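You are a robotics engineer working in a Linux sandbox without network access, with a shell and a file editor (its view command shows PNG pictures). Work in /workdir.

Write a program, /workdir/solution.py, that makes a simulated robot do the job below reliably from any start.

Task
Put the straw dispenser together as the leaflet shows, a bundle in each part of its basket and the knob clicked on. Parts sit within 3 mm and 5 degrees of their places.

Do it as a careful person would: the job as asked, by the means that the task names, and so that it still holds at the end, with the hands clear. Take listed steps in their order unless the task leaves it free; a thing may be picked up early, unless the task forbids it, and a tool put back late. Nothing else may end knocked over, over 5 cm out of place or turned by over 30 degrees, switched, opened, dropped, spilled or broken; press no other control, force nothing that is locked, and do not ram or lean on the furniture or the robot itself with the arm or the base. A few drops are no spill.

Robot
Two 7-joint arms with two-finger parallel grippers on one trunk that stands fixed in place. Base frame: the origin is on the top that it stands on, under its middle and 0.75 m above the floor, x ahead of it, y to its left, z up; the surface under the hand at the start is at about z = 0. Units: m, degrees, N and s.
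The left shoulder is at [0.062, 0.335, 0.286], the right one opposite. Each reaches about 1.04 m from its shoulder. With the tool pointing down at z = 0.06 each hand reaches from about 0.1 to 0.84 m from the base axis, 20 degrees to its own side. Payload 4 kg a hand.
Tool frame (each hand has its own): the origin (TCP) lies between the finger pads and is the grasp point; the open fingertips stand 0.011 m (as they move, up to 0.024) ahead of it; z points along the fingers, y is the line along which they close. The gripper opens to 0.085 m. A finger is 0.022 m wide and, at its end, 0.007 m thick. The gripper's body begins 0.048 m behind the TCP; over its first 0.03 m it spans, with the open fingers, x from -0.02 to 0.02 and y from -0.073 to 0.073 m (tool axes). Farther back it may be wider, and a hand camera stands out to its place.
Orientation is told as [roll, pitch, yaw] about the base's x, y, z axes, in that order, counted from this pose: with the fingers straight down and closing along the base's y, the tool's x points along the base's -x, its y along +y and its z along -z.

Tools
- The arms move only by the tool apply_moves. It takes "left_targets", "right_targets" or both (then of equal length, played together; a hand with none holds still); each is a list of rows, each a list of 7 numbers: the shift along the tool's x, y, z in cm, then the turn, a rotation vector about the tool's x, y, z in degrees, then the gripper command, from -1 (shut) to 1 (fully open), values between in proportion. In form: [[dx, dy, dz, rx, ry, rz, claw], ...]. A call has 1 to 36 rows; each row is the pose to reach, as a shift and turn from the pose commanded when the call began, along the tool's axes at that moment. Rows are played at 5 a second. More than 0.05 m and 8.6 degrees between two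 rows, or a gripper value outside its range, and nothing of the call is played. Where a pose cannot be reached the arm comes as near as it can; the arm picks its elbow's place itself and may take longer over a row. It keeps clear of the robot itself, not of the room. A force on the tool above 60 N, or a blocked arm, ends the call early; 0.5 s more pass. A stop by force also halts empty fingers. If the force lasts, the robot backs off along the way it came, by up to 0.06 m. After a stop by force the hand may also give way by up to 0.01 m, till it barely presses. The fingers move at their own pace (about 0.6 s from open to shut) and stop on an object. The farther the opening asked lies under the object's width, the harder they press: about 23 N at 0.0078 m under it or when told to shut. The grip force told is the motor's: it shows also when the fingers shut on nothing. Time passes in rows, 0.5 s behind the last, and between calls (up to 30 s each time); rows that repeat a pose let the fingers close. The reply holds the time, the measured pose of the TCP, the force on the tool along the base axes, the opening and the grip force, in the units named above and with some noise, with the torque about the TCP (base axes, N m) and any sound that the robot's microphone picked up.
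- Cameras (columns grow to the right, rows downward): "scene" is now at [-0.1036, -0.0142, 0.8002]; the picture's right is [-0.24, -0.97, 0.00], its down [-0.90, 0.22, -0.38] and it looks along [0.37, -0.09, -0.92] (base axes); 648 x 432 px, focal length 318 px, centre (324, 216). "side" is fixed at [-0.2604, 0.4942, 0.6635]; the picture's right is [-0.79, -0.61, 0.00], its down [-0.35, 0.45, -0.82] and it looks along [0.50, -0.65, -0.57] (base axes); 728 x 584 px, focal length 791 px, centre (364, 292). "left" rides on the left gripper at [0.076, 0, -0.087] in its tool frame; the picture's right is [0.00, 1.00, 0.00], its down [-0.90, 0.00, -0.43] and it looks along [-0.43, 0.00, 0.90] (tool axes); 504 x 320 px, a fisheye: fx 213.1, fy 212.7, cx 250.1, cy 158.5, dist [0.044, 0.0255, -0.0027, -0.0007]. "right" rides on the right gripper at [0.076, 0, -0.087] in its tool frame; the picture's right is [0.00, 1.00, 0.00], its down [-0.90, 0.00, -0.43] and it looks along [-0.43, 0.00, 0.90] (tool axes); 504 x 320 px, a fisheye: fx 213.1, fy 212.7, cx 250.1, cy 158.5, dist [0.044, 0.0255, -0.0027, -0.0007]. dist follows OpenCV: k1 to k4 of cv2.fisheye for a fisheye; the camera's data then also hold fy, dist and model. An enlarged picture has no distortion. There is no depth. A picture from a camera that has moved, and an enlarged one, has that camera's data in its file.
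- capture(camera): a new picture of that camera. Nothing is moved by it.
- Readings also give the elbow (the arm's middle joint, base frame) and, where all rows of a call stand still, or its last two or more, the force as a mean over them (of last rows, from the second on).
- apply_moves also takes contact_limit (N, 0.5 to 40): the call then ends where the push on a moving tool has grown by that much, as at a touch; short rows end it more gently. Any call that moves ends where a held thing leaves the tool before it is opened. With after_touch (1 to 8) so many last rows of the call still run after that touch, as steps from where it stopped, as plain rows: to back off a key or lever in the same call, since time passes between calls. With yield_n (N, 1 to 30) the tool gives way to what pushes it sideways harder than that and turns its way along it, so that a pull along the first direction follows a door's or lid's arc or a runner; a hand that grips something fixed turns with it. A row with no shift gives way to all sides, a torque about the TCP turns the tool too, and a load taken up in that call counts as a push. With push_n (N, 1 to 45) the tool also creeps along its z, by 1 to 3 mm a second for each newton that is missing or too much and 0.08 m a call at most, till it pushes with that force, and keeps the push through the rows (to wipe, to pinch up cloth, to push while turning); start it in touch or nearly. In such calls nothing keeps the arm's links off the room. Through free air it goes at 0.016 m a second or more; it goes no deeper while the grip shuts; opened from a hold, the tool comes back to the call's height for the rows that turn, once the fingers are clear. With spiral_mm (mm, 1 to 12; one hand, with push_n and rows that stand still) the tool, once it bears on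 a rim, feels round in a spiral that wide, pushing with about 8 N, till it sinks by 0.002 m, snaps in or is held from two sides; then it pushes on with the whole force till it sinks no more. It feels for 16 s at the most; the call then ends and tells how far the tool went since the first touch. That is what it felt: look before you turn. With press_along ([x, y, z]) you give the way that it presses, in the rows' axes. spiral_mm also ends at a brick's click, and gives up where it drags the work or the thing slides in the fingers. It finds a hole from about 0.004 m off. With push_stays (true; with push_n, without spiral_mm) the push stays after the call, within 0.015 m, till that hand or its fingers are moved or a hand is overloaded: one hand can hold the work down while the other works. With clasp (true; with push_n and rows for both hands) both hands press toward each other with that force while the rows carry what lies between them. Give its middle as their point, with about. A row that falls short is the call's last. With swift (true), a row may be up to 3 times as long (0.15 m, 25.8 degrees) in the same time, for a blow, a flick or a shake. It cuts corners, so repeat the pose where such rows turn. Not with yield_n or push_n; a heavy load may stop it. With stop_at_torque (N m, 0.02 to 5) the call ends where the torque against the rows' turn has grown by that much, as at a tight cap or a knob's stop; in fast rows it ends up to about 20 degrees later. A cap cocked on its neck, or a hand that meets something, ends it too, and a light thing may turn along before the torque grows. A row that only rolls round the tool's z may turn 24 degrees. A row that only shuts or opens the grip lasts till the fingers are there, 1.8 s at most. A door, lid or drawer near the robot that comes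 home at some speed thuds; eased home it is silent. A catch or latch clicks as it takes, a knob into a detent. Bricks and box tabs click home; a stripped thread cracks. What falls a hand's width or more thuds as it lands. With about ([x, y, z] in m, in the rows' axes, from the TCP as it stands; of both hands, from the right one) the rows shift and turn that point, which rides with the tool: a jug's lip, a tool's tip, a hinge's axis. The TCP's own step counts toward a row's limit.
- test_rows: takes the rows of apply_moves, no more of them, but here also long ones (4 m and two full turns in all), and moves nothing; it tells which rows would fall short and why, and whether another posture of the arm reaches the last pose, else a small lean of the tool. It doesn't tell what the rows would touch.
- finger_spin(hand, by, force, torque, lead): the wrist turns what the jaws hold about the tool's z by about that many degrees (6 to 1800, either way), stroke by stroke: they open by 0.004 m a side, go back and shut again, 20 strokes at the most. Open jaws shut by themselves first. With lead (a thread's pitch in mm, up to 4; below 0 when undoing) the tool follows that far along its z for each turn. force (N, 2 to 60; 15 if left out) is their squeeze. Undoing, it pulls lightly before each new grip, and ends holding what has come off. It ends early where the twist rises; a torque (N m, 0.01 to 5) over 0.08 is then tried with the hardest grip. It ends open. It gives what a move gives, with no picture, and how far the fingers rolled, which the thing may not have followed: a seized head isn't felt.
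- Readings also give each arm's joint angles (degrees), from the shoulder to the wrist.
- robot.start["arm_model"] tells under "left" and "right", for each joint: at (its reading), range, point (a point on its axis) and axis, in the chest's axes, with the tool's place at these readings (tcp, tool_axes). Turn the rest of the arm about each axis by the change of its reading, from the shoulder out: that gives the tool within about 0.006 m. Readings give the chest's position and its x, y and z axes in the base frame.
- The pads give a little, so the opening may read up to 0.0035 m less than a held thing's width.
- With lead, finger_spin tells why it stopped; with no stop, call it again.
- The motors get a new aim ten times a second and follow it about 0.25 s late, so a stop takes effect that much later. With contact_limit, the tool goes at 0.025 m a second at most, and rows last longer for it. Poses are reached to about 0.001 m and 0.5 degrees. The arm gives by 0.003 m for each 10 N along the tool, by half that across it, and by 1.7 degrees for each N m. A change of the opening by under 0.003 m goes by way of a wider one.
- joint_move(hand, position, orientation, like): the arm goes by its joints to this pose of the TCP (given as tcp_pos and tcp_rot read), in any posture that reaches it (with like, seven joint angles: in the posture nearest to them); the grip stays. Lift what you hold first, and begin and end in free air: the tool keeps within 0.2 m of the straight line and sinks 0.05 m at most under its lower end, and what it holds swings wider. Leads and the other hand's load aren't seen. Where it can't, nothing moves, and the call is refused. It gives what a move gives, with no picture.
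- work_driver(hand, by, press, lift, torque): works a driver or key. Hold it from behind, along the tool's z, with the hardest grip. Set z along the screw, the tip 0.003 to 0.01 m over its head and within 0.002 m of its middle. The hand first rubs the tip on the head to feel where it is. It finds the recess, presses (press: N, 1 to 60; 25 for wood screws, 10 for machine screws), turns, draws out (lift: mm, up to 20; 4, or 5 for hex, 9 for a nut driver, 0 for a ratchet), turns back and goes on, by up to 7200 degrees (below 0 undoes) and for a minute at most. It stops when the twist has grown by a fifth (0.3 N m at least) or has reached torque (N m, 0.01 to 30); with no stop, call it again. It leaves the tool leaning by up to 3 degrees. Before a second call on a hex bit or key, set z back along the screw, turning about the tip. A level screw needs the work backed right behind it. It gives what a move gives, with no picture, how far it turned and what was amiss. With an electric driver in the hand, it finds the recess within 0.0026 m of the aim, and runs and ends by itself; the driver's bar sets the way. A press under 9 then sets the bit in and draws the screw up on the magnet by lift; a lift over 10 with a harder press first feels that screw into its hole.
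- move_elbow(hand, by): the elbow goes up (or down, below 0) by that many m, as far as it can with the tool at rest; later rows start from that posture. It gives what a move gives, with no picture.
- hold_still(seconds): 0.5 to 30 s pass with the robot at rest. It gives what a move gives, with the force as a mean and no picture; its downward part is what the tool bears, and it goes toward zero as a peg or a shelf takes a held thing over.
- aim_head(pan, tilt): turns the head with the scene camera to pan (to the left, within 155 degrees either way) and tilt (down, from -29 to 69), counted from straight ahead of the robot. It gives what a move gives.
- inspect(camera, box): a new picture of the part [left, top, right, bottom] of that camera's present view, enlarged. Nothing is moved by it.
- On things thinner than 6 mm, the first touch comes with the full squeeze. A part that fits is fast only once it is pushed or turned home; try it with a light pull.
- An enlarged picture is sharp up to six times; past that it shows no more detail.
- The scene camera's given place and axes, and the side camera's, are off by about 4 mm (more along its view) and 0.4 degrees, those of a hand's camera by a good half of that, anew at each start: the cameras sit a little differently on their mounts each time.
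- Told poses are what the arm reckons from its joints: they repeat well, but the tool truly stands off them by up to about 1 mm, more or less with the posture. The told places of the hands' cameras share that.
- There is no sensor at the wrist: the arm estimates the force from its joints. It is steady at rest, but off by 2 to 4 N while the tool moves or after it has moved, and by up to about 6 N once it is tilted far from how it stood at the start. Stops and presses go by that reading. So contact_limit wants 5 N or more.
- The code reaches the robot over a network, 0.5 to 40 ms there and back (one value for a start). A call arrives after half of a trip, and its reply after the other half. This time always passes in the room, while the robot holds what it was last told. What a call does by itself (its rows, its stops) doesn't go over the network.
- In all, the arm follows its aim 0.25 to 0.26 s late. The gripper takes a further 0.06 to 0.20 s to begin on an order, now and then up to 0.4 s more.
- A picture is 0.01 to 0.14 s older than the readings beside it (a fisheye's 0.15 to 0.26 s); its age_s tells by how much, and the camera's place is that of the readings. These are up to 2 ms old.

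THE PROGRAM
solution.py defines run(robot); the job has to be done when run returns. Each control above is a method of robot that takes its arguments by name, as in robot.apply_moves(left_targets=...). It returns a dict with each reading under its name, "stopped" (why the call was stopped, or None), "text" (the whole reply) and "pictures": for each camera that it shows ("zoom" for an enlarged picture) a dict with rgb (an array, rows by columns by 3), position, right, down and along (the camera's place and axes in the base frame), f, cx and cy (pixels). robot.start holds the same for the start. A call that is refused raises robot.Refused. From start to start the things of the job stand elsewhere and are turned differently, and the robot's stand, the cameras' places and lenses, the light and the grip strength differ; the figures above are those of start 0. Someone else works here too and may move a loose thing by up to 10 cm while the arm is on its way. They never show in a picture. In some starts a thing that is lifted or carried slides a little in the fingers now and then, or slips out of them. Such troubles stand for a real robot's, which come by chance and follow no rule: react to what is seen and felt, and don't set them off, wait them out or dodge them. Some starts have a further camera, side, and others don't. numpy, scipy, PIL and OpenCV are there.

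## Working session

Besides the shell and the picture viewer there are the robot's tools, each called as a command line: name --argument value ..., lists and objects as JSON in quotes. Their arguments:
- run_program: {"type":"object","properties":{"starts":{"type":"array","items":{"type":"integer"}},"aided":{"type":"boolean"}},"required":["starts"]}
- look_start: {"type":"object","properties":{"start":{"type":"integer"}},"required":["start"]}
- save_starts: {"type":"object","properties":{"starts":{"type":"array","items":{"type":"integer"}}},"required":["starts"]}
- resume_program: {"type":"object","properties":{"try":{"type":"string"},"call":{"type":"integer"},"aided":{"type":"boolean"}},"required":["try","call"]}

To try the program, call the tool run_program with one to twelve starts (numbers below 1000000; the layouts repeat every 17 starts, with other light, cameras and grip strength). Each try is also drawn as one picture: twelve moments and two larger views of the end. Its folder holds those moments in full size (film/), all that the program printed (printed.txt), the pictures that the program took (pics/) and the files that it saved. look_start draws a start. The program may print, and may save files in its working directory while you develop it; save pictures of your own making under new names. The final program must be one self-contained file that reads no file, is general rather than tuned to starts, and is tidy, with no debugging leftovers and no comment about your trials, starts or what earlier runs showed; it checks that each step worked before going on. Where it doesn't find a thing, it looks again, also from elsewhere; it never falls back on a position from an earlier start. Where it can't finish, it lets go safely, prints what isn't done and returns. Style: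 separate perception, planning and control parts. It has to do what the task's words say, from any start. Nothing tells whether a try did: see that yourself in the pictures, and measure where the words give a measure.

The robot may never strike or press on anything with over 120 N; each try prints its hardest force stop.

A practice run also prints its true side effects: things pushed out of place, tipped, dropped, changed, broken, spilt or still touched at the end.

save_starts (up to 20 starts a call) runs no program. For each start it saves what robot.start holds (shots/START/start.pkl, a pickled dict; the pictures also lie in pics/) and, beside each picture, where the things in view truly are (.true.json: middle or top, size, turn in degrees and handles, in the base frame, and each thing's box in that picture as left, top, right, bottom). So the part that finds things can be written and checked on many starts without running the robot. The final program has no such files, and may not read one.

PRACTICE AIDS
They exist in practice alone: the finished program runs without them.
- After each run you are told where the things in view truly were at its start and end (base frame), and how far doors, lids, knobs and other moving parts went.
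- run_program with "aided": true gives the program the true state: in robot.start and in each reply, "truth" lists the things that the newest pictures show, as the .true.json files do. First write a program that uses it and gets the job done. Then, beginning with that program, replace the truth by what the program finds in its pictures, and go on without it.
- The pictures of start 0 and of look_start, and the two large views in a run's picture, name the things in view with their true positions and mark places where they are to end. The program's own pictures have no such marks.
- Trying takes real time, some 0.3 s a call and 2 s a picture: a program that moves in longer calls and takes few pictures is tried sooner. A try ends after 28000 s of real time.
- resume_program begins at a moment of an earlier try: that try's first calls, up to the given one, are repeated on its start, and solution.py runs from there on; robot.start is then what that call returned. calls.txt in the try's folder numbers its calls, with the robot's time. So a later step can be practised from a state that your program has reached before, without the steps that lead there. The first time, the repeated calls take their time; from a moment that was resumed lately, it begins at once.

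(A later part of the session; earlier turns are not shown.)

```bash
cd /workdir && cat src/60_job.py
```

```text
# =====================================================================================================
# THE JOB
# =====================================================================================================

ATTEMPTS = 10
STATIONS = ({'left': (0.27, 0.17), 'right': (0.27, -0.08)}, {'left': (0.2, -0.12), 'right': (0.2, 0.14)},
            {'left': (0.36, 0.3), 'right': (0.36, -0.28)})
ABOVE = [np.zeros(3)]
ASIDE = [0.4 * heading(azimuth) for azimuth in range(0, 360, 45)]
AIMS = [np.zeros(3), *(0.8 * MM * heading(azimuth) for azimuth in (0, 180, 90, 270)),
        *(1.6 * MM * heading(azimuth) for azimuth in (45, 225, 135, 315))]
CLICK_FORCE = 16
RECOGNISED = 0.3    # the least likeness at which a close view is believed
CERTAIN = 0.46      # the likeness at which it is believed even where the thing is not expected


class Job:
    def __init__(self, robot):
        self.robot = robot
        self.parts = parts_in_order()
        self.room = Room(self.parts)
        self.planner = Planner(self.room)
        self.cameras = Cameras(robot)
        self.arms = {hand: Arm(robot, hand) for hand in HANDS}
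        self.first_sight = None     # the head's view of the counter before anything was touched
        self.surveyed = False   # whether the last survey can still be trusted
        self.fruitless = 0      # surveys in a row that did not lead to the part
        self.letdowns = []      # (shape, point, faith left) where a survey showed a part that then was not to be had
        self.empty = []         # the middles of the basket's empty compartments
        self.sighted_by = None  # the hand whose camera last found the dispenser's axis

    def run(self):
        """Takes the leaflet's steps in their order, each afresh after a mishap."""
        while self.to_do() and self.to_do()[0].attempts < ATTEMPTS:
            part = self.to_do()[0]
            part.attempts += 1
            try:
                self.complete(part)
            except TROUBLES as trouble:
                print(f'{part.name}: {trouble}.')
                self.surveyed = False
                self.withdraw_arms()
        self.withdraw_arms()
        undone = ', '.join(part.name for part in self.to_do())
        print(f'Not done: {undone}.' if undone else 'The dispenser is together.')

    def to_do(self):
        return [part for part in self.parts if not part.seated]

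    def complete(self, part):
        if not self.surveyed or part.place is None:
            self.survey()
        if self.room.lost_by_dispenser(part) and self.fell_home(part):
            self.surveyed = False
            return
        self.fetch(part)
        self.insert(self.arm_out())
        if not self.check(self.arm_out(), part, 0.8 * RECOGNISED):
            raise Mishap('it does not sit in its place')

    def fell_home(self, part):
        """Whether a part that left the fingers by the dispenser sits in its place after all."""
        arm = self.hand_for(self.room.foot.base + JAR_TOP * UP)
        if self.check(arm, part, CERTAIN) and part.shape is KNOB:
            part.seated = False
            self.press(arm, part)
            self.check(arm, part, RECOGNISED)
        return part.seated

    # ---- Getting about

    def arm_out(self):
        return next((arm for arm in self.arms.values() if not arm.parked), None)

    def bring_out(self, hand):
        for arm in self.arms.values():
            if arm.hand != hand:
                self.park(arm)
        return self.arms[hand]

    def park(self, arm):
        """Takes an arm aside, clear of the other one and of the pictures."""
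        if not arm.parked and not arm.park():
            self.travel(arm, arm.parking_pose())
            arm.park()
            arm.parked = True

    def route(self, arm, goal):
        return self.planner.route(arm.hand, arm.pose, arm.twist, goal, arm.skin(), arm.part)

    def travel(self, arm, goal):
        route = self.route(arm, goal)
        if route is None:
            raise Mishap(f'there is no free way for the {arm.hand} hand')
        arm.cruise(route)

    def approach(self, arm, ways, before, what):
        """Takes the best of the (cost, pose) that the arm can get to, and goes to the pose before it."""
        for _, pose in islice(ways, 16):
            route = self.route(arm, before(pose))
            if route is not None and arm.can_follow(route, [pose]):
                arm.cruise(route)
                return pose
        raise NoWay(f'the {arm.hand} hand finds no way to {what}')

    def withdraw_arms(self):
        for arm in self.arms.values():
            self.withdraw(arm)

    def withdraw(self, arm):
        """Puts down what the hand holds and parks it. What fails on the way is passed over."""
        def lower_and_let_go():
            if arm.part is not None:
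                arm.feel(shifted(arm.pose, -arm.pose.point[2] * UP), 6, 4 * MM)
                self.let_go(arm)

        def rise():
            if not arm.parked and arm.pose.point[2] < CRUISE:
                arm.open(max(arm.opening, min(arm.width + 0.015, 0.085)))
                arm.move(backed_off(arm.pose))

        for step in (lambda: arm.part is None or self.set_down(arm), lower_and_let_go, rise, lambda: self.park(arm)):
            try:
                step()
            except TROUBLES as trouble:
                print(f'While withdrawing: {trouble}.')

    # ---- Looking

    def survey(self):
        """Looks the whole counter over with the head and both hands, and finds all that is not yet in place."""
        for arm in self.arms.values():
            self.park(arm)
        is_first = self.first_sight is None
        if is_first:
            self.robot.aim_head(pan=0, tilt=66)
        self.robot.hold_still(seconds=0.5)
        views = [self.cameras.overview()]
        for hand, arm in self.arms.items():
            twists = np.array([100, 0, -100, -100, 80]) * (1 if arm.twist > 0 else -1)
            for twist, height in zip(twists, (0.33, 0.33, 0.33, 0.21, 0.21)[:5 if is_first else 3]):
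                station = np.array([*STATIONS[self.fruitless % len(STATIONS)][hand], height])
                self.travel(self.bring_out(hand), arm.reach.pose(station, -UP, twist))
                views.append(self.cameras.wide(hand))
        if is_first:
            self.cameras.mounts.update(calibrate(views))
            self.first_sight = views[0]
        self.take_stock(views)
        self.surveyed = True

    def take_stock(self, views):
        def faith(shape, points):
            return np.prod([np.where(np.linalg.norm(points - point, axis=-1) < 0.015, left, 1)
                            for other, point, left in self.letdowns if other is shape], axis=0)

        def trust(shape, left_at, points):
            """A part that has left the fingers is likeliest right there, or where the counter looks new."""
            free = ~self.room.taken(points, with_block=shape is not BUNDLE) * faith(shape, points)
            if left_at is None or shape is BUNDLE:
                return free
            right_there = np.linalg.norm((points - left_at)[..., :2], axis=-1) < 0.04
            return free * (0.6 + 0.4 * np.maximum(right_there, at_points(changed, points)))

        changed = changed_cells(self.first_sight, views[0])
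        begun = self.room.foot if self.parts[0].seated else None
        self.room.furnish(find_board(views), find_leaflet(views))
        self.room.foot = self.sighted_by = None
        for part in self.parts:
            part.place = None
        feet = search(FOOT, (), views, partial(trust, FOOT, None) if begun is None else partial(nearness, begun.base))
        if not feet and begun is None:
            self.fruitless += 1
            raise Mishap('the foot is not to be seen')
        self.move_dispenser(FOOT.middle(feet[0][0] if feet else begun))
        for shape, group in groupby(self.to_do(), lambda part: part.shape):
            loose = list(group)
            first, foot = loose[0], self.room.foot.base
            found = search(shape, first.tilts, views, partial(trust, shape, first.left_at), len(loose))
            if shape is not BUNDLE and self.room.lost_by_dispenser(first):
                place, score = find_stuck(shape, views, foot + first.seat * UP, foot + first.mouth * UP)
                found.append((place, score * faith(shape, shape.middle(place))))
            for part, (place, _) in zip(loose, sorted(found, key=lambda entry: -entry[1])):
                part.place = place
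        self.room.set_clutter(clutter_heights(views, partial(self.room.taken, margin=0.012)))

    def move_dispenser(self, point):
        """Notes where the dispenser's axis stands, with the parts that are in it."""
        self.room.foot = upright([point[0], point[1], self.room.ground(point)])
        for part in self.parts:
            if part.seated:
                part.place = None if part.shape is BUNDLE else upright(self.room.foot.base + part.seat * UP)

    def look(self, arm, shape, place, slopes, margin=0.012):
        """A close view of a place, from above or aside."""
        ways = self.planner.viewpoint(arm.hand, arm.pose, shape.middle(place), slopes, arm.skin(), arm.part)
        self.approach(arm, ways, lambda pose: pose, 'look at it')
        return self.cameras.close_up(arm, shape, place, margin)

    def hand_for(self, point):
        """The arm that best reaches down on a point and, less so, on the dispenser."""
        def cost(arm):
            strains = [arm.reach.strain(arm.reach.pose(np.array([p[0], p[1], z]), -UP, 0))
                       for p, z in ((point, point[2]), (point, 0.25), (foot, 0.15), (foot, 0.3))]
            return np.minimum(strains, [2, 4, 0.5, 0.5]).sum() + 0.1 * arm.parked

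        foot = self.room.foot.base
        return self.bring_out(min(self.arms.values(), key=cost).hand)

    def examine(self, part):
        """Finds a loose part's exact place from close by. While nothing better turns up, less will convince."""
        shape, middle = part.shape, part.shape.middle(part.place)
        convincing = max(part.convincing - 0.025 * self.fruitless, RECOGNISED)
        self.letdowns.append((shape, middle, 0.6))
        self.fruitless += 1
        arm = self.hand_for(middle)
        views = [self.look(arm, shape, part.place, slopes) for slopes in (ABOVE, ASIDE)]
        place, score = pin_down(shape, part.tilts, views, part.place)
        if score > convincing and 40 < angle_between(place.axis, UP) < 140 and shape in (JAR, KNOB):
            for end in (unit(place.axis * [1, 1, 0]), -unit(place.axis * [1, 1, 0])):     # to see which is the open one
                with suppress(NoWay):
                    views.append(self.look(arm, shape, place, [0.55 * end, 0.4 * end]))
            place, score = pin_down(shape, part.tilts, views, place)
        score *= self.room.admits(shape, place)
        self.letdowns[-1] = (shape, middle, np.interp(score, [convincing - 0.15, convincing], [0.4, 0.92]))
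        if score < convincing:
            raise Mishap('it is not where it was seen')
        part.place = place
        if not self.room.on_dispenser(part):
            sunk = shape.resting(place.axis, self.room.ground(place.base)) - shape.middle(place)[2]
            part.place = Place(place.base + np.clip(sunk, -3 * MM, 3 * MM) * UP, place.axis)

    def landmark(self):
        """The topmost round edge of the dispenser as it now stands, as (shape, place)."""
        seated, foot = [part.shape for part in self.parts if part.seated], self.room.foot
        if LID in seated:
            return LID, upright(foot.base + LID_SEAT * UP)
        return (JAR_RIM, upright(foot.base + (JAR_TOP - JAR_RIM.height) * UP)) if seated else (FOOT, foot)

    def sight_dispenser(self, arm):
        """Finds the dispenser's axis from straight above, and returns the view."""
        for least in (CERTAIN, 0.4, 0.35):
            shape, guess = self.landmark()
            view = self.look(arm, shape, guess, ABOVE)
            place, _ = fit(shape, [view], guess, 3 * MM * np.eye(3)[:2], blur=3 * MM, finest=MM, rounds=8)
            place, score = fit(shape, [view], place, 0.6 * MM * np.eye(3), blur=0.8 * MM, finest=shape.detail)
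            if score > least and apart(place.base, guess.base) < 0.006:
                self.move_dispenser(place.base)
                self.cameras.lower(view, np.clip(place.base[2] - guess.base[2], -2.5 * MM, 2.5 * MM))
                self.sighted_by = arm.hand
                return view
            self.seek_dispenser(arm)
        self.doubt(LID if shape is LID else JAR)
        raise Mishap('the dispenser is not to be seen from close by')

    def doubt(self, shape):
        """Takes the part of this shape, and all that follow it, as not in place, unless a load may have hidden it."""
        for part in dropwhile(lambda part: part.shape is not shape, self.parts):
            if part.seated and self.arm_out().part is None:
                part.seated, part.left_at = False, self.room.foot.base

    def seek_dispenser(self, arm):
        """Looks round for a dispenser that has been moved."""
        views = [self.cameras.wide(arm.hand)]
        self.look(arm, FOOT, self.room.foot, ASIDE)
        views += [self.cameras.wide(arm.hand), self.cameras.overview()]
        feet = search(FOOT, (), views, partial(nearness, self.room.foot.base))
        if not feet:
            raise Mishap('the dispenser is not where it was')
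        self.move_dispenser(FOOT.middle(feet[0][0]))

    def take_aim(self, arm, part):
        view = self.sight_dispenser(arm)
        if part.shape is BUNDLE:
            self.read_basket(view)

    def dispenser_is_there(self, arm):
        shape, guess = self.landmark()
        view = self.cameras.close_up(arm, shape, guess)
        place, score = fit(shape, [view], guess, MM * view.across(guess.base), blur=1.5 * MM, rounds=8)
        return score > 0.15 and np.linalg.norm(place.base - guess.base) < 7 * MM

    def read_basket(self, view):
        """Notes the empty compartments from a view from above. Returns the places of bundles that stand too high."""
        foot, red = self.room.foot.base, np.float32(view.red())
        dividers, score = divider_azimuth(view, foot + BASKET_RIM * UP)
        if score < 0.4:
            self.doubt(BASKET)
            raise Mishap('the basket is not to be seen in the jar')
        self.empty, raised = [], []
        for azimuth in dividers + np.array([60, 180, 300]):
            middle = foot + BUNDLE_RING * heading(azimuth)
            wedge = [[foot + STRAW_TOP * UP + radius * MM * heading(azimuth + aside) for radius in range(9, 21)]
                     for aside in range(-35, 36, 5)]
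            top, score = find_straw_ends(view, middle + STRAW_TOP * UP)
            if view.sample(red, np.array(wedge)).mean() < 0.25:
                self.empty.append(middle)
            elif score > 0.4 and top[2] > foot[2] + STRAW_TOP + 0.015:
                self.empty.append(middle)
                raised.append(upright(top - BUNDLE.height * UP))
        return raised

    def see_held(self, arm):
        shape, guess = arm.part.shape, in_room(arm.pose, arm.held)
        place, score = find_held(shape, self.cameras.close_up(arm, shape, guess, 0.02), guess, arm.pose)
        if score > 0.2:
            arm.held = in_tool(arm.pose, place)

    # ---- Handling

    def seats(self, part):
        return [point + part.seat * UP for point in (self.empty if part.shape is BUNDLE else [self.room.foot.base])]

    def fetch(self, part):
        """Gets a part into a hand that can put it in. If need be, it is first drawn out of a corner or stood up."""
        for _ in range(8):
            if part.place is None:
                self.fruitless += 1
                raise Mishap('it is not to be seen')
            self.examine(part)
            plan = self.choose(part)
            is_low = part.shape.skin(part.place)[:, 2].max() < 0.075
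            if is_low and (plan is None or part.cornered) and self.drag(part):
                continue
            if plan is None:
                raise Mishap('no hand can take it where it is')
            part.tried.append(plan)
            arm, part.place = self.bring_out(plan.hand), plan.place
            if plan.direct and self.sighted_by != plan.hand and not self.room.on_dispenser(part):
                self.take_aim(arm, part)
            self.pick(arm, part, plan.grasp)
            if plan.direct:
                return
            self.set_down(arm, haste=sum(not plan.direct for plan in part.tried))
        raise Mishap('it could not be taken up the right way')

    def choose(self, part):
        """The best plan that the arm can follow both to the part and on from there."""
        for plan in islice(self.planner.plans(part, self.seats(part), self.arm_out().hand), 40):
            arm, before = self.bring_out(plan.hand), backed_off(plan.grasp)
            arm.opening = part.opening
            held = in_tool(plan.grasp, plan.place)
            over = self.planner.hover_pose(part, held, plan.delivery) if plan.direct else over_ground(plan.delivery)
            there = self.route(arm, before)
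            onward = self.planner.route(arm.hand, before, arm.reach.twist(before), over, laden_skin(part, held), part)
            if there and onward and arm.can_follow(there, [plan.grasp], [before], onward, [plan.delivery]):
                return plan
        return None

    def drag(self, part):
        """Draws a part a little way toward open ground. Returns whether a hand could get at it."""
        part.cornered = False
        cost, hand = min((next(self.planner.strokes(hand, part), (np.inf,))[0], hand) for hand in HANDS)
        if np.isinf(cost):
            return False
        arm = self.bring_out(hand)
        arm.open(0.0)
        stroke = self.approach(arm, self.planner.strokes(hand, part), at_cruising_height, 'draw it out')
        if not arm.feel(backed_off(stroke, 0.008), 9, 4 * MM):
            arm.feel(backed_off(stroke, -5 * MM), 5, MM)
        if abs(arm.pose.point[2] - stroke.point[2]) > 4 * MM:
            raise Mishap('the fingers did not come down on it')
        arm.feel(shifted(arm.pose, stroke.shift), 20)
        arm.move(backed_off(arm.pose), 0.012)
        part.place = Place(part.place.base + 0.6 * stroke.shift, part.place.axis)
        self.letdowns, self.fruitless = [], 0
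        return True

    def pick(self, arm, part, grasp):
        shape = part.shape
        before = backed_off(grasp)
        arm.opening = part.opening
        self.travel(arm, at_cruising_height(before))
        self.reach_for(arm, part, before)
        view = self.cameras.close_up(arm, shape, part.place)
        place, score = fit(shape, [view], part.place, 1.5 * MM * grasp.axes.T[:2], blur=2 * MM, finest=shape.detail)
        shift = place.base - part.place.base
        if score < 0.8 * RECOGNISED or np.linalg.norm(shift) > (0.007 if score > CERTAIN else 0.004):
            raise Mishap('it has been moved')
        part.place, grasp = place, shifted(grasp, shift * [1, 1, 0])
        arm.move(backed_off(grasp, 0.9 * APPROACH))
        self.reach_for(arm, part, grasp)
        arm.grip(part)
        self.letdowns, self.fruitless = [], 0
        arm.move(backed_off(arm.pose), 0.012)

    @staticmethod
    def reach_for(arm, part, pose):
        part.cornered = arm.feel(pose, 9, 4 * MM)
        if part.cornered:
            raise Mishap('the hand met something on its way')
        arm.move_exactly(pose)

    @staticmethod
    def let_go(arm):
        part = arm.part
        part.place, part.left_at = in_room(arm.pose, arm.held), arm.pose.point
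        arm.open(part.opening)
        arm.move(backed_off(arm.pose), 0.012)

    def set_down(self, arm, haste=1):
        part = arm.part
        spots = self.planner.rests(part, self.seats(part))
        ways = self.planner.set_downs(arm.hand, part, arm.held, spots, arm.pose, haste)
        pose = self.approach(arm, ways, over_ground, 'put it down')
        planned = in_room(pose, arm.held)
        self.see_held(arm)
        axes = swing(pose.axes @ arm.held.axis, planned.axis) @ pose.axes
        pose = Pose(part.shape.middle(planned) - axes @ part.shape.middle(arm.held), axes)
        arm.move(shifted(pose, 0.012 * UP), 0.01)
        arm.feel(shifted(pose, -2 * MM * UP), 5, 1.5 * MM)
        self.let_go(arm)

    def insert(self, arm):
        """Puts the held part into the dispenser. Where it meets a rim, the aim is shifted a little."""
        part = arm.part
        seat, pose = self.bring_over(arm)
        for attempt, aim in enumerate(AIMS):
            self.see_held(arm)
            plumb = swing(pose.axes @ arm.held.axis, UP) @ pose.axes
            pose = self.planner.release_pose(part, arm.held, seat + aim, plumb)
            arm.move_exactly(self.planner.hover_pose(part, arm.held, pose, 5 * MM))
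            if self.push_home(arm, part, pose):
                self.let_go(arm)
                return
            arm.move(self.planner.hover_pose(part, arm.held, pose), 0.01)
            if attempt == 4 or not self.dispenser_is_there(arm):
                self.take_aim(arm, part)
                seat, pose = self.bring_over(arm)
        raise Mishap('it does not go in')

    def bring_over(self, arm):
        """Carries the held part to just above the dispenser. Returns its seat and the tool's pose there."""
        part = arm.part
        if self.sighted_by != arm.hand:
            self.take_aim(arm, part)
        for attempt in range(3):
            self.see_held(arm)
            ways = self.planner.insertions(arm.hand, part, arm.held, self.seats(part), arm.pose)
            pose = self.approach(arm, ways, partial(self.planner.hover_pose, part, arm.held), 'put it in')
            if self.dispenser_is_there(arm) or attempt == 2:
                return min(self.seats(part), key=partial(apart, in_room(pose, arm.held).base)), pose
            self.take_aim(arm, part)

    @staticmethod
    def push_home(arm, part, pose):
        """Lowers the part to its seat by touch. Returns whether it got there and, for the knob, clicked."""
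        def short_by():
            return arm.pose.point[2] - pose.point[2]

        if part.shape is BUNDLE:
            return not arm.feel(pose, 6, 2.5 * MM) or short_by() < 3 * MM
        clicks, beyond = arm.clicks, shifted(pose, -8 * MM * UP)
        touched = arm.feel(beyond, 6)
        if part.shape is not KNOB:
            return touched and -6 * MM < short_by() < 3 * MM
        if touched and arm.clicks == clicks and short_by() < 6 * MM:
            arm.feel(beyond, CLICK_FORCE, MM)
        return arm.clicks > clicks

    def press(self, arm, part):
        """Presses with shut fingers on a knob that has come onto the rod by itself."""
        arm.open(0.0)
        top = self.room.foot.base + (part.seat + part.shape.height) * UP
        pose = arm.reach.pose(top + tips_ahead(0.0) * UP, -UP, float(np.clip(arm.twist, -90, 90)))
        self.travel(arm, backed_off(pose, 0.03))
        arm.feel(backed_off(pose, -8 * MM), CLICK_FORCE, MM)
        arm.move(backed_off(pose, 0.03), 0.012)

    def check(self, arm, part, least):
        """Looks whether a part sits in its place, with at least this likeness."""
        shape, seat = part.shape, upright(self.room.foot.base + part.seat * UP)
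        if shape is BUNDLE:
            raised = self.read_basket(self.sight_dispenser(arm))
            part.seated = 3 - len(self.empty) > sum(other.seated for other in self.parts if other.shape is BUNDLE)
            if raised:
                part.place, self.surveyed = raised[0], False
        else:
            views = [self.look(arm, shape, seat, slopes) for slopes in (ASIDE, ABOVE)]
            place, score = pin_down(shape, (), views, seat)
            in_place = np.linalg.norm(place.base - seat.base) < 4 * MM and angle_between(place.axis, UP) < 4
            part.seated = score > least and in_place
            if part.seated and shape is not KNOB:
                self.take_aim(arm, self.parts[self.parts.index(part) + 1])
        self.move_dispenser(self.room.foot.base)
        return part.seated


def run(robot):
    Job(robot).run()
```

```bash
cd /workdir && cat src/50_control.py src/10_view.py
```

```text
# =====================================================================================================
# CONTROL
# =====================================================================================================

PARKING = {'left': (0.27, 0.5, 0.4), 'right': (0.25, -0.58, 0.4)}


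class Mishap(Exception):
    """A step did not go as planned."""


class NoWay(Mishap):
    """The arm cannot get to where it is wanted. It has not moved."""


TROUBLES = (Mishap, ValueError, IndexError, cv2.error)      # the latter come of a picture with nothing to go by


class Arm:
    def __init__(self, robot, hand):
        self.robot, self.hand, self.reach = robot, hand, Reach(hand)
        self.opening = 0.085    # as it was last asked for
        self.part = None        # what the fingers hold
        self.held = None        # and its place in the tool frame
        self.parked = False
        self.clicks = 0
        self.read(robot.start)

    def read(self, reply):
        axes = Rotation.from_euler('xyz', reply[f'{self.hand}_tcp_rot'], degrees=True).as_matrix() @ FINGERS_DOWN
        self.pose = Pose(np.array(reply[f'{self.hand}_tcp_pos'], float), axes)
        self.width, self.elbow = reply[f'{self.hand}_gripper_width'], np.array(reply[f'{self.hand}_elbow'])
        self.twist = self.reach.side * reply[f'{self.hand}_joint angles'][6]
        self.clicks += any(sound in reply.get('text', '').partition('heard:')[2] for sound in ('snap', 'click'))

    def skin(self):
        """Points on the hand and on what it holds, in the tool frame."""
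        return hand_skin(self.opening) if self.part is None else laden_skin(self.part, self.held)

    def rows(self, poses):
        """The poses as the robot takes them. The turns run on without a jump, also past half a turn."""
        (point, axes), roll, rows = self.pose, np.zeros(3), []
        for pose in poses:
            short = Rotation.from_matrix(axes.T @ pose.axes).as_rotvec(degrees=True)
            roll = min((short, short - 360 * unit(short)), key=lambda way: np.linalg.norm(way - roll))
            rows.append([*(100 * (pose.point - point) @ axes).tolist(), *roll.tolist(), 2 * self.opening / 0.085 - 1])
        return rows

    def call(self, method, **arguments):
        try:
            reply = method(**arguments)
        except self.robot.Refused as refusal:
            raise Mishap(f'the robot refused a move ({refusal})') from None
        self.read(reply)
        if self.part is not None and self.width < self.part.width - 0.004:
            part, self.part = self.part, None
            part.place, part.left_at = None, self.pose.point
            raise Mishap(f'the {part.name} slipped out of the fingers')
        return reply

    def follow(self, poses, **guard):
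        """Plays the poses. With a guard, returns whether it ended the move; other stops are mishaps."""
        self.parked = False
        for first in range(0, len(poses), 20):
            chunk = poses[first:first + 20]
            reply = self.call(self.robot.apply_moves, **{f'{self.hand}_targets': self.rows(chunk)}, **guard)
            if reply['stopped'] and guard:
                return True
            astray = np.linalg.norm(self.pose.point - chunk[-1].point) > 0.006 or turn_between(self.pose, chunk[-1]) > 3
            if reply['stopped'] or astray:
                raise Mishap(f'the {self.hand} arm did not get where it should ({reply["stopped"] or "out of reach"})')
        return False

    def cruise(self, route):
        """Follows a route through free air. The elbow, which tends to sink on the way, is kept up."""
        ends = np.linspace(0, len(route), 2 + len(route) // 14).astype(int)
        for first, last in zip(ends, ends[1:]):
            self.follow((route + 2 * route[-1:])[first:last + 2 * (last == len(route))])
            sunk = (self.reach.shoulder + self.reach.links(self.pose.point, self.pose.axes[:, 2])[0] - self.elbow)[2]
            if sunk > 0.04:
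                self.call(self.robot.move_elbow, hand=self.hand, by=float(sunk))

    def move(self, goal, step=0.02):
        self.follow(straight(self.pose, goal, step) + [goal])

    def move_exactly(self, goal):
        for _ in range(3):
            self.move(goal, 0.008)
            if np.linalg.norm(self.pose.point - goal.point) < 0.35 * MM:
                break

    def feel(self, goal, force, step=2 * MM):
        """Moves slowly toward a pose and returns whether it touched something on the way."""
        return self.follow(straight(self.pose, goal, step), contact_limit=force)

    def open(self, opening):
        self.part, self.opening = None, opening
        self.follow([self.pose] * 2)

    def grip(self, part):
        self.opening = 0.0
        self.follow([self.pose] * 3)
        if abs(self.width - part.width) > 0.0035:
            raise Mishap(f'the fingers closed to {self.width / MM:.0f} mm, which is not its width')
        self.part, self.held, part.left_at = part, in_tool(self.pose, part.place), None

    def can_follow(self, *legs):
        """Asks the robot, which also knows its own body, whether the arm can go along these lists of poses."""
        stride = max(7, sum(map(len, legs)) // (35 - len(legs)) + 1)
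        rows = self.rows([pose for leg in legs for pose in leg[::-stride][::-1]])
        try:
            return 'would fall short' not in self.robot.test_rows(**{f'{self.hand}_targets': rows})['text']
        except self.robot.Refused:
            return True

    def parking_pose(self):
        return self.reach.pose(np.array(PARKING[self.hand]), -UP, float(np.clip(self.twist, -90, 90)))

    def park(self):
        """Takes the arm by its joints to its parking place and into its usual posture. Returns whether it got there."""
        if self.pose.point[2] < 0.33:
            fingers_down = swing(self.pose.axes[:, 2], -UP) @ self.pose.axes
            with suppress(Mishap):
                self.move(Pose(self.pose.point * [1, 1, 0] + 0.335 * UP, fingers_down))
        if self.pose.point[2] < 0.31:
            return False
        pose = self.parking_pose()
        angles = Rotation.from_matrix(pose.axes @ FINGERS_DOWN).as_euler('xyz', degrees=True)
        with suppress(self.robot.Refused):
            self.read(self.robot.joint_move(hand=self.hand, position=pose.point.tolist(), orientation=angles.tolist(),
                                            like=[float(angle) for angle in self.reach.joints(pose)]))
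        self.parked = np.linalg.norm(self.pose.point - pose.point) < 0.02
        return self.parked


class Cameras:
    def __init__(self, robot):
        self.robot = robot
        self.lenses = robot.start['pictures']
        self.mounts = {camera: np.zeros(6) for camera in ('scene', *HANDS)}

    def enlarge(self, camera, low, high):
        size = self.lenses[camera]['rgb'].shape[1::-1]
        corners = np.clip([*np.floor(low), *np.ceil(high)], 0, size * 2)
        try:
            return self.robot.inspect(camera=camera, box=[int(c) for c in corners])['pictures']['zoom']
        except self.robot.Refused as refusal:
            raise Mishap(f'the {camera} camera gave no picture ({refusal})') from None

    def lower(self, view, by):
        """Notes that the camera of a view sat lower than was thought."""
        self.mounts[view.camera][:3] -= view.told_axes @ (by * UP)
        view.correct(self.mounts[view.camera])

    def overview(self):
        """The work area as the head sees it, pieced together from four enlargements."""
        whole = View('scene', self.robot.capture(camera='scene')['pictures']['scene'])
        pixels = whole.pixels(np.concatenate([grid(*WORK_AREA, [0.0]), [[WORK_AREA[0][1], 0, 0.16]]]))
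        middle, half = (pixels.min(axis=0) + pixels.max(axis=0)) / 2, np.ptp(pixels, axis=0) / 2
        tile = max(half[0] / 3, half[1] / 2) * np.array([3, 2]) + [6, 4]
        lows = [middle - [3, 2] - corner * (tile - [6, 4]) for corner in grid([0, 1], [0, 1])]
        return View('scene', stitch([self.enlarge('scene', low, low + tile) for low in lows]), self.mounts['scene'])

    def wide(self, hand):
        """What a hand's camera sees above the fingers."""
        lens = self.lenses[hand]
        low, high = np.array([[-0.65, -0.75], [0.65, 0.26]]) * lens['f'] + [lens['cx'], lens['cy']]
        return View(hand, self.enlarge(hand, low, high), self.mounts[hand])

    def close_up(self, arm, shape, place, margin=0.012):
        lens = self.lenses[arm.hand]
        local = ((shape.skin(place, 0.01) - arm.pose.point) @ arm.pose.axes - CAMERA_ON_TOOL) @ CAMERA_AXES_ON_TOOL.T
        matrix = np.array([[lens['f'], 0, lens['cx']], [0, lens['f'], lens['cy']], [0, 0, 1]], float)
        distortion = np.array(lens['dist'], float)
        pixels = cv2.fisheye.projectPoints(local[None], np.zeros(3), np.zeros(3), matrix, distortion)[0][0]
        half = max(np.ptp(pixels, axis=0).max() / 2 + margin * lens['f'] / local[:, 2].mean(), 36)
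        middle = (pixels.min(axis=0) + pixels.max(axis=0)) / 2
        return View(arm.hand, self.enlarge(arm.hand, middle - half, middle + half), self.mounts[arm.hand])

# =====================================================================================================
# PERCEPTION
# =====================================================================================================

WORK_AREA = ((-0.08, 0.54), (-0.48, 0.48))      # where the parts are looked for: x and y
CAMERA_ON_TOOL = np.array([0.076, 0.0, -0.087])
CAMERA_AXES_ON_TOOL = np.array([[0.0, 1.0, 0.0], [-0.9036, 0.0, -0.4285], [-0.4285, 0.0, 0.9036]])

ABOVE_FINGERS = 0.11        # a hand camera's picture shows no finger above this slope below its axis


class View:
    """An undistorted picture with its camera. The mount error is a shift and a turn in camera axes."""

    def __init__(self, camera, picture, mount_error=np.zeros(6)):
        self.camera = camera
        self.rgb = np.asarray(picture['rgb'])
        self.focal = float(picture['f'])
        self.centre = np.array([picture['cx'], picture['cy']], float) - 0.5
        self.told_origin = np.asarray(picture['position'], float)
        self.told_axes = Rotation.from_matrix([picture[k] for k in ('right', 'down', 'along')]).as_matrix()
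        self.correct(mount_error)
        self.edge_fields = {}

    def correct(self, mount_error):
        self.origin = self.told_origin + mount_error[:3] @ self.told_axes
        self.axes = turn(mount_error[3:]) @ self.told_axes

    def shifted(self, shift):
        other = copy.copy(self)
        other.origin = self.origin + shift
        return other

    def across(self, point):
        """Two directions, as rows, at right angles to the line of sight to a point."""
        return axes_around(unit(point - self.origin)).T[:2]

    def pixels(self, points):
        local = (points - self.origin) @ self.axes.T
        return self.centre + self.focal * local[..., :2] / np.maximum(local[..., 2:], 1e-3)

    def on_level(self, pixels, height=0.0):
        """Where the rays through these pixels meet a level plane."""
        slopes = (pixels - self.centre) / self.focal
        rays = np.concatenate([slopes, np.ones_like(slopes[..., :1])], axis=-1) @ self.axes
        return self.origin + rays * (height - self.origin[2]) / np.minimum(rays[..., 2:], -1e-3)

    def shows(self, points, above_fingers=False, margin=0.005):
        pixels = self.pixels(points)
        rows, columns = self.rgb.shape[:2]
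        if above_fingers and self.camera in HANDS:
            rows = min(rows, self.centre[1] + ABOVE_FINGERS * self.focal)
        return np.all(np.abs(pixels / [columns, rows] - 0.5) < 0.5 - margin, axis=-1)

    def support(self, points, tangents, channel, blur):
        """For rows of points, how well the picture has an edge along each tangent, and which are in view."""
        local, along = (points - np.float32(self.origin)) @ np.float32(self.axes.T), tangents @ np.float32(self.axes.T)
        depth = np.maximum(local[..., 2], 1e-3)
        x, y = local[..., 0] / depth, local[..., 1] / depth
        dx, dy = along[..., 0] - x * along[..., 2], along[..., 1] - y * along[..., 2]
        columns, rows = x * self.focal + float(self.centre[0]), y * self.focal + float(self.centre[1])
        field = self.edge_field(channel, blur * self.focal / float(depth[:, 0].mean()))
        edge = cv2.remap(field, columns, rows, cv2.INTER_LINEAR)
        seen = (columns > 0) & (rows > 0) & (columns < field.shape[1] - 1) & (rows < field.shape[0] - 1)
        return (edge[..., 0] * (dy * dy - dx * dx) - edge[..., 1] * 2 * dx * dy) / (dx * dx + dy * dy + 1e-9), seen

    def sample(self, image, points):
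        """The values of an image of this view's size at a two-dimensional array of points."""
        return cv2.remap(image, self.pixels(points).astype(np.float32), None, cv2.INTER_LINEAR)

    def red(self):
        red, green, blue = cv2.split(cv2.GaussianBlur(self.rgb.astype(np.float32), (0, 0), 0.8))
        return red - 2 * green + blue > 0.1 * (red + green + blue + 30)

    def edge_field(self, channel, blur):
        """Edges, blurred by so many pixels, as (cos, sin) of twice their normal's angle: 1 on a clear edge."""
        level = int(round(2 * np.log2(max(blur, 1.0))))
        if (channel, level) not in self.edge_fields:
            sigma = 2 ** (level / 2)
            if channel == 'red':
                field = doubled_gradient(np.float32(self.red())[..., None], sigma)
                field /= np.sqrt(np.linalg.norm(field, axis=2, keepdims=True)) + 1e-9
            else:
                field = cv2.GaussianBlur(self.thin_edges, (0, 0), sigma)
            field *= np.float32(2.5 * sigma)
            self.edge_fields[channel, level] = field / np.maximum(1, np.linalg.norm(field, axis=2, keepdims=True))
        return self.edge_fields[channel, level]

    @cached_property
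    def thin_edges(self):
        """Edges one pixel wide. All that stand out from the picture's grain count alike."""
        field = doubled_gradient(self.rgb.astype(np.float32), 1.2)
        energy = np.linalg.norm(field, axis=2) + 1e-9
        normal = 0.5 * np.arctan2(field[..., 1], field[..., 0])
        rows, columns = np.indices(energy.shape, dtype=np.float32)
        ahead, behind = (cv2.remap(energy, columns + s * np.cos(normal), rows + s * np.sin(normal), cv2.INTER_LINEAR)
                         for s in (1, -1))
        grain = max(5 * np.percentile(energy[self.rgb.any(axis=2)], 40), 0.2)
        weight = ((energy >= ahead) & (energy > behind)) * energy / (energy ** 2 + grain ** 2)
        return np.float32(field * (weight * np.maximum(np.abs(np.cos(normal)), np.abs(np.sin(normal))))[..., None])


def doubled_gradient(image, sigma):
    """The squared gradient as a vector of twice its angle, so that both senses of an edge are alike."""
    dx, dy = (ndimage.gaussian_filter(image, (sigma, sigma, 0), order=order) for order in ((0, 1, 0), (1, 0, 0)))
    return np.stack([(dx * dx - dy * dy).mean(axis=2), (2 * dx * dy).mean(axis=2)], axis=2)


def stitch(pictures):
    """Joins enlargements that were taken from one place into one picture."""
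    focal = float(np.mean([p['f'] for p in pictures]))
    corners = np.array([(np.array([[0, 0], p['rgb'].shape[1::-1]]) - [p['cx'], p['cy']]) / p['f'] for p in pictures])
    low, high = corners[:, 0].min(axis=0) * focal, corners[:, 1].max(axis=0) * focal
    size = tuple(int(v) for v in high - low)
    total, weights = np.zeros(size[::-1] + (3,), np.float32), np.zeros(size[::-1], np.float32)
    for picture, (corner, _) in zip(pictures, corners):
        scale = focal / picture['f']
        warp = np.column_stack([scale * np.eye(2), corner * focal - low + 0.5 * (scale - 1)])
        inner = np.pad(np.ones(np.subtract(picture['rgb'].shape[:2], 4), np.uint8), 2)
        weight = cv2.warpAffine(cv2.distanceTransform(inner, cv2.DIST_L1, 3) ** 2, warp, size)
        total += cv2.warpAffine(np.float32(picture['rgb']), warp, size, flags=cv2.INTER_CUBIC) * weight[..., None]
        weights += weight
    rgb = np.clip(total / np.maximum(weights, 1e-6)[..., None], 0, 255).astype(np.uint8)
    return dict(pictures[0], rgb=rgb[4:-4, 4:-4], f=focal, cx=-low[0] - 4, cy=-low[1] - 4)


# ---- The counter top: it calibrates the cameras, and shows where there is room ------------------------

def level_grid(step, height=0.0, margin=0.0):
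    xs, ys = (np.arange(low - margin, high + margin, step) for low, high in WORK_AREA)
    return grid(xs, ys, [height]).reshape(len(xs), len(ys), 3)


def ground_masks(view):
    """The pixels that look like the counter top, and those that look like the wooden board."""
    smooth = cv2.medianBlur(view.rgb, 5).astype(np.float32) + 4
    points = level_grid(0.01)
    colours = view.sample(smooth, points)[view.shows(points, above_fingers=True)]
    plain = colours[np.ptp(colours, axis=1) < 0.3 * colours.max(axis=1)]
    if len(plain) < 20:
        return np.zeros(smooth.shape[:2], bool), np.zeros(smooth.shape[:2], bool)
    dark = plain[plain.sum(axis=1) < 1.45 * np.percentile(plain.sum(axis=1), 25)]
    red, green, blue = cv2.split(np.log(smooth / np.median(dark, axis=0)))
    counter = (green < 0.52) & (green > -1.0) & (np.abs(red - green) < 0.14) & (np.abs(blue - green) < 0.17)
    wood = (red - green > 0.14) & (red - green < 0.6) & (green - blue > 0.18) & (green > -0.4)
    return counter, wood


def counter_texture(view, points, step):
    """The grain of the counter at a grid of points, and where this view shows it."""
    def blurred(image, width):
        total, count = (cv2.GaussianBlur(layer, (0, 0), width / step) for layer in (image * weight, weight))
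        return total / (count + 1e-3)

    grey = cv2.GaussianBlur(np.log(view.rgb.astype(np.float32).mean(axis=2) + 10), (0, 0), 0.8)
    flat = view.sample(grey, points)
    valid = view.shows(points, above_fingers=True) & (view.sample(np.float32(ground_masks(view)[0]), points) > 0.5)
    valid = ndimage.binary_closing(valid, iterations=round(3 * MM / step))
    weight = np.float32(ndimage.binary_erosion(valid, iterations=round(6 * MM / step)))
    return (blurred(flat, 1.2 * MM) - blurred(flat, 6 * MM)) * weight, weight > 0


def match_texture(first, second, reach, half=20):
    """Cells of the first texture with the places, in cells, where the second has the same grain."""
    both = ndimage.uniform_filter(np.float32(first[1] & second[1]), 2 * half) > 0.9
    edge = half + reach + 1
    for i, j in grid(*(np.arange(edge, n - edge, 30) for n in both.shape)):
        if not both[i, j]:
            continue
        patch = first[0][i - half:i + half + 1, j - half:j + half + 1]
        around = second[0][i - half - reach:i + half + reach + 1, j - half - reach:j + half + reach + 1]
        likeness = cv2.matchTemplate(around, patch, cv2.TM_CCOEFF_NORMED)
        a, b = np.unravel_index(likeness.argmax(), likeness.shape)
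        if likeness[a, b] > 0.6 and 0 < min(a, b) and max(a, b) < 2 * reach:
            lines = np.array([likeness[a - 1:a + 2, b], likeness[a, b - 1:b + 2]])
            fine = 0.5 * (lines[:, 0] - lines[:, 2]) / np.minimum(lines @ [1, -2, 1], -1e-6)
            yield (i, j), np.array([i + a, j + b]) - reach + fine


def calibrate(views):
    """Finds how each camera sits on its mount, such that all views agree on the counter's grain."""
    cameras = sorted({view.camera for view in views})
    spread = np.array([[2.5 * MM] * 3 + [0.25] * 3 if c in HANDS else [5 * MM] * 3 + [0.4] * 3 for c in cameras])
    posture = np.array([0.3 * MM] * 3 + [0.04] * 3)
    corner = np.array([WORK_AREA[0][0], WORK_AREA[1][0]])

    def apply(x):
        mounts = dict(zip(cameras, x[:spread.size].reshape(-1, 6) * spread))
        for view, own in zip(views, x[spread.size:].reshape(-1, 6)):
            view.correct(mounts[view.camera] + own * posture)
        return mounts

    def misfit(x):
        apply(x)
        gaps = np.concatenate([(a.on_level(at_a) - b.on_level(at_b))[:, :2] for a, b, at_a, at_b in pairs]) / MM
        squares = np.sum(gaps ** 2, axis=1, keepdims=True) + 1e-9
        return np.concatenate([(gaps * np.sqrt(np.log1p(squares / 0.3) / squares)).ravel(), x])

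    x = np.zeros(spread.size + 6 * len(views))
    for reach in (20, 4):
        textures = [counter_texture(view, level_grid(MM), MM) for view in views]
        pairs = []
        for i, j in zip(*np.triu_indices(len(views), 1)):
            cells = np.array(list(match_texture(textures[i], textures[j], reach)))
            if len(cells):
                points = np.pad(corner + cells * MM, [(0, 0), (0, 0), (0, 1)])
                pairs.append((views[i], views[j], views[i].pixels(points[:, 0]), views[j].pixels(points[:, 1])))
        if pairs:
            x = least_squares(misfit, x, max_nfev=25, ftol=1e-4).x
    return apply(x)
```

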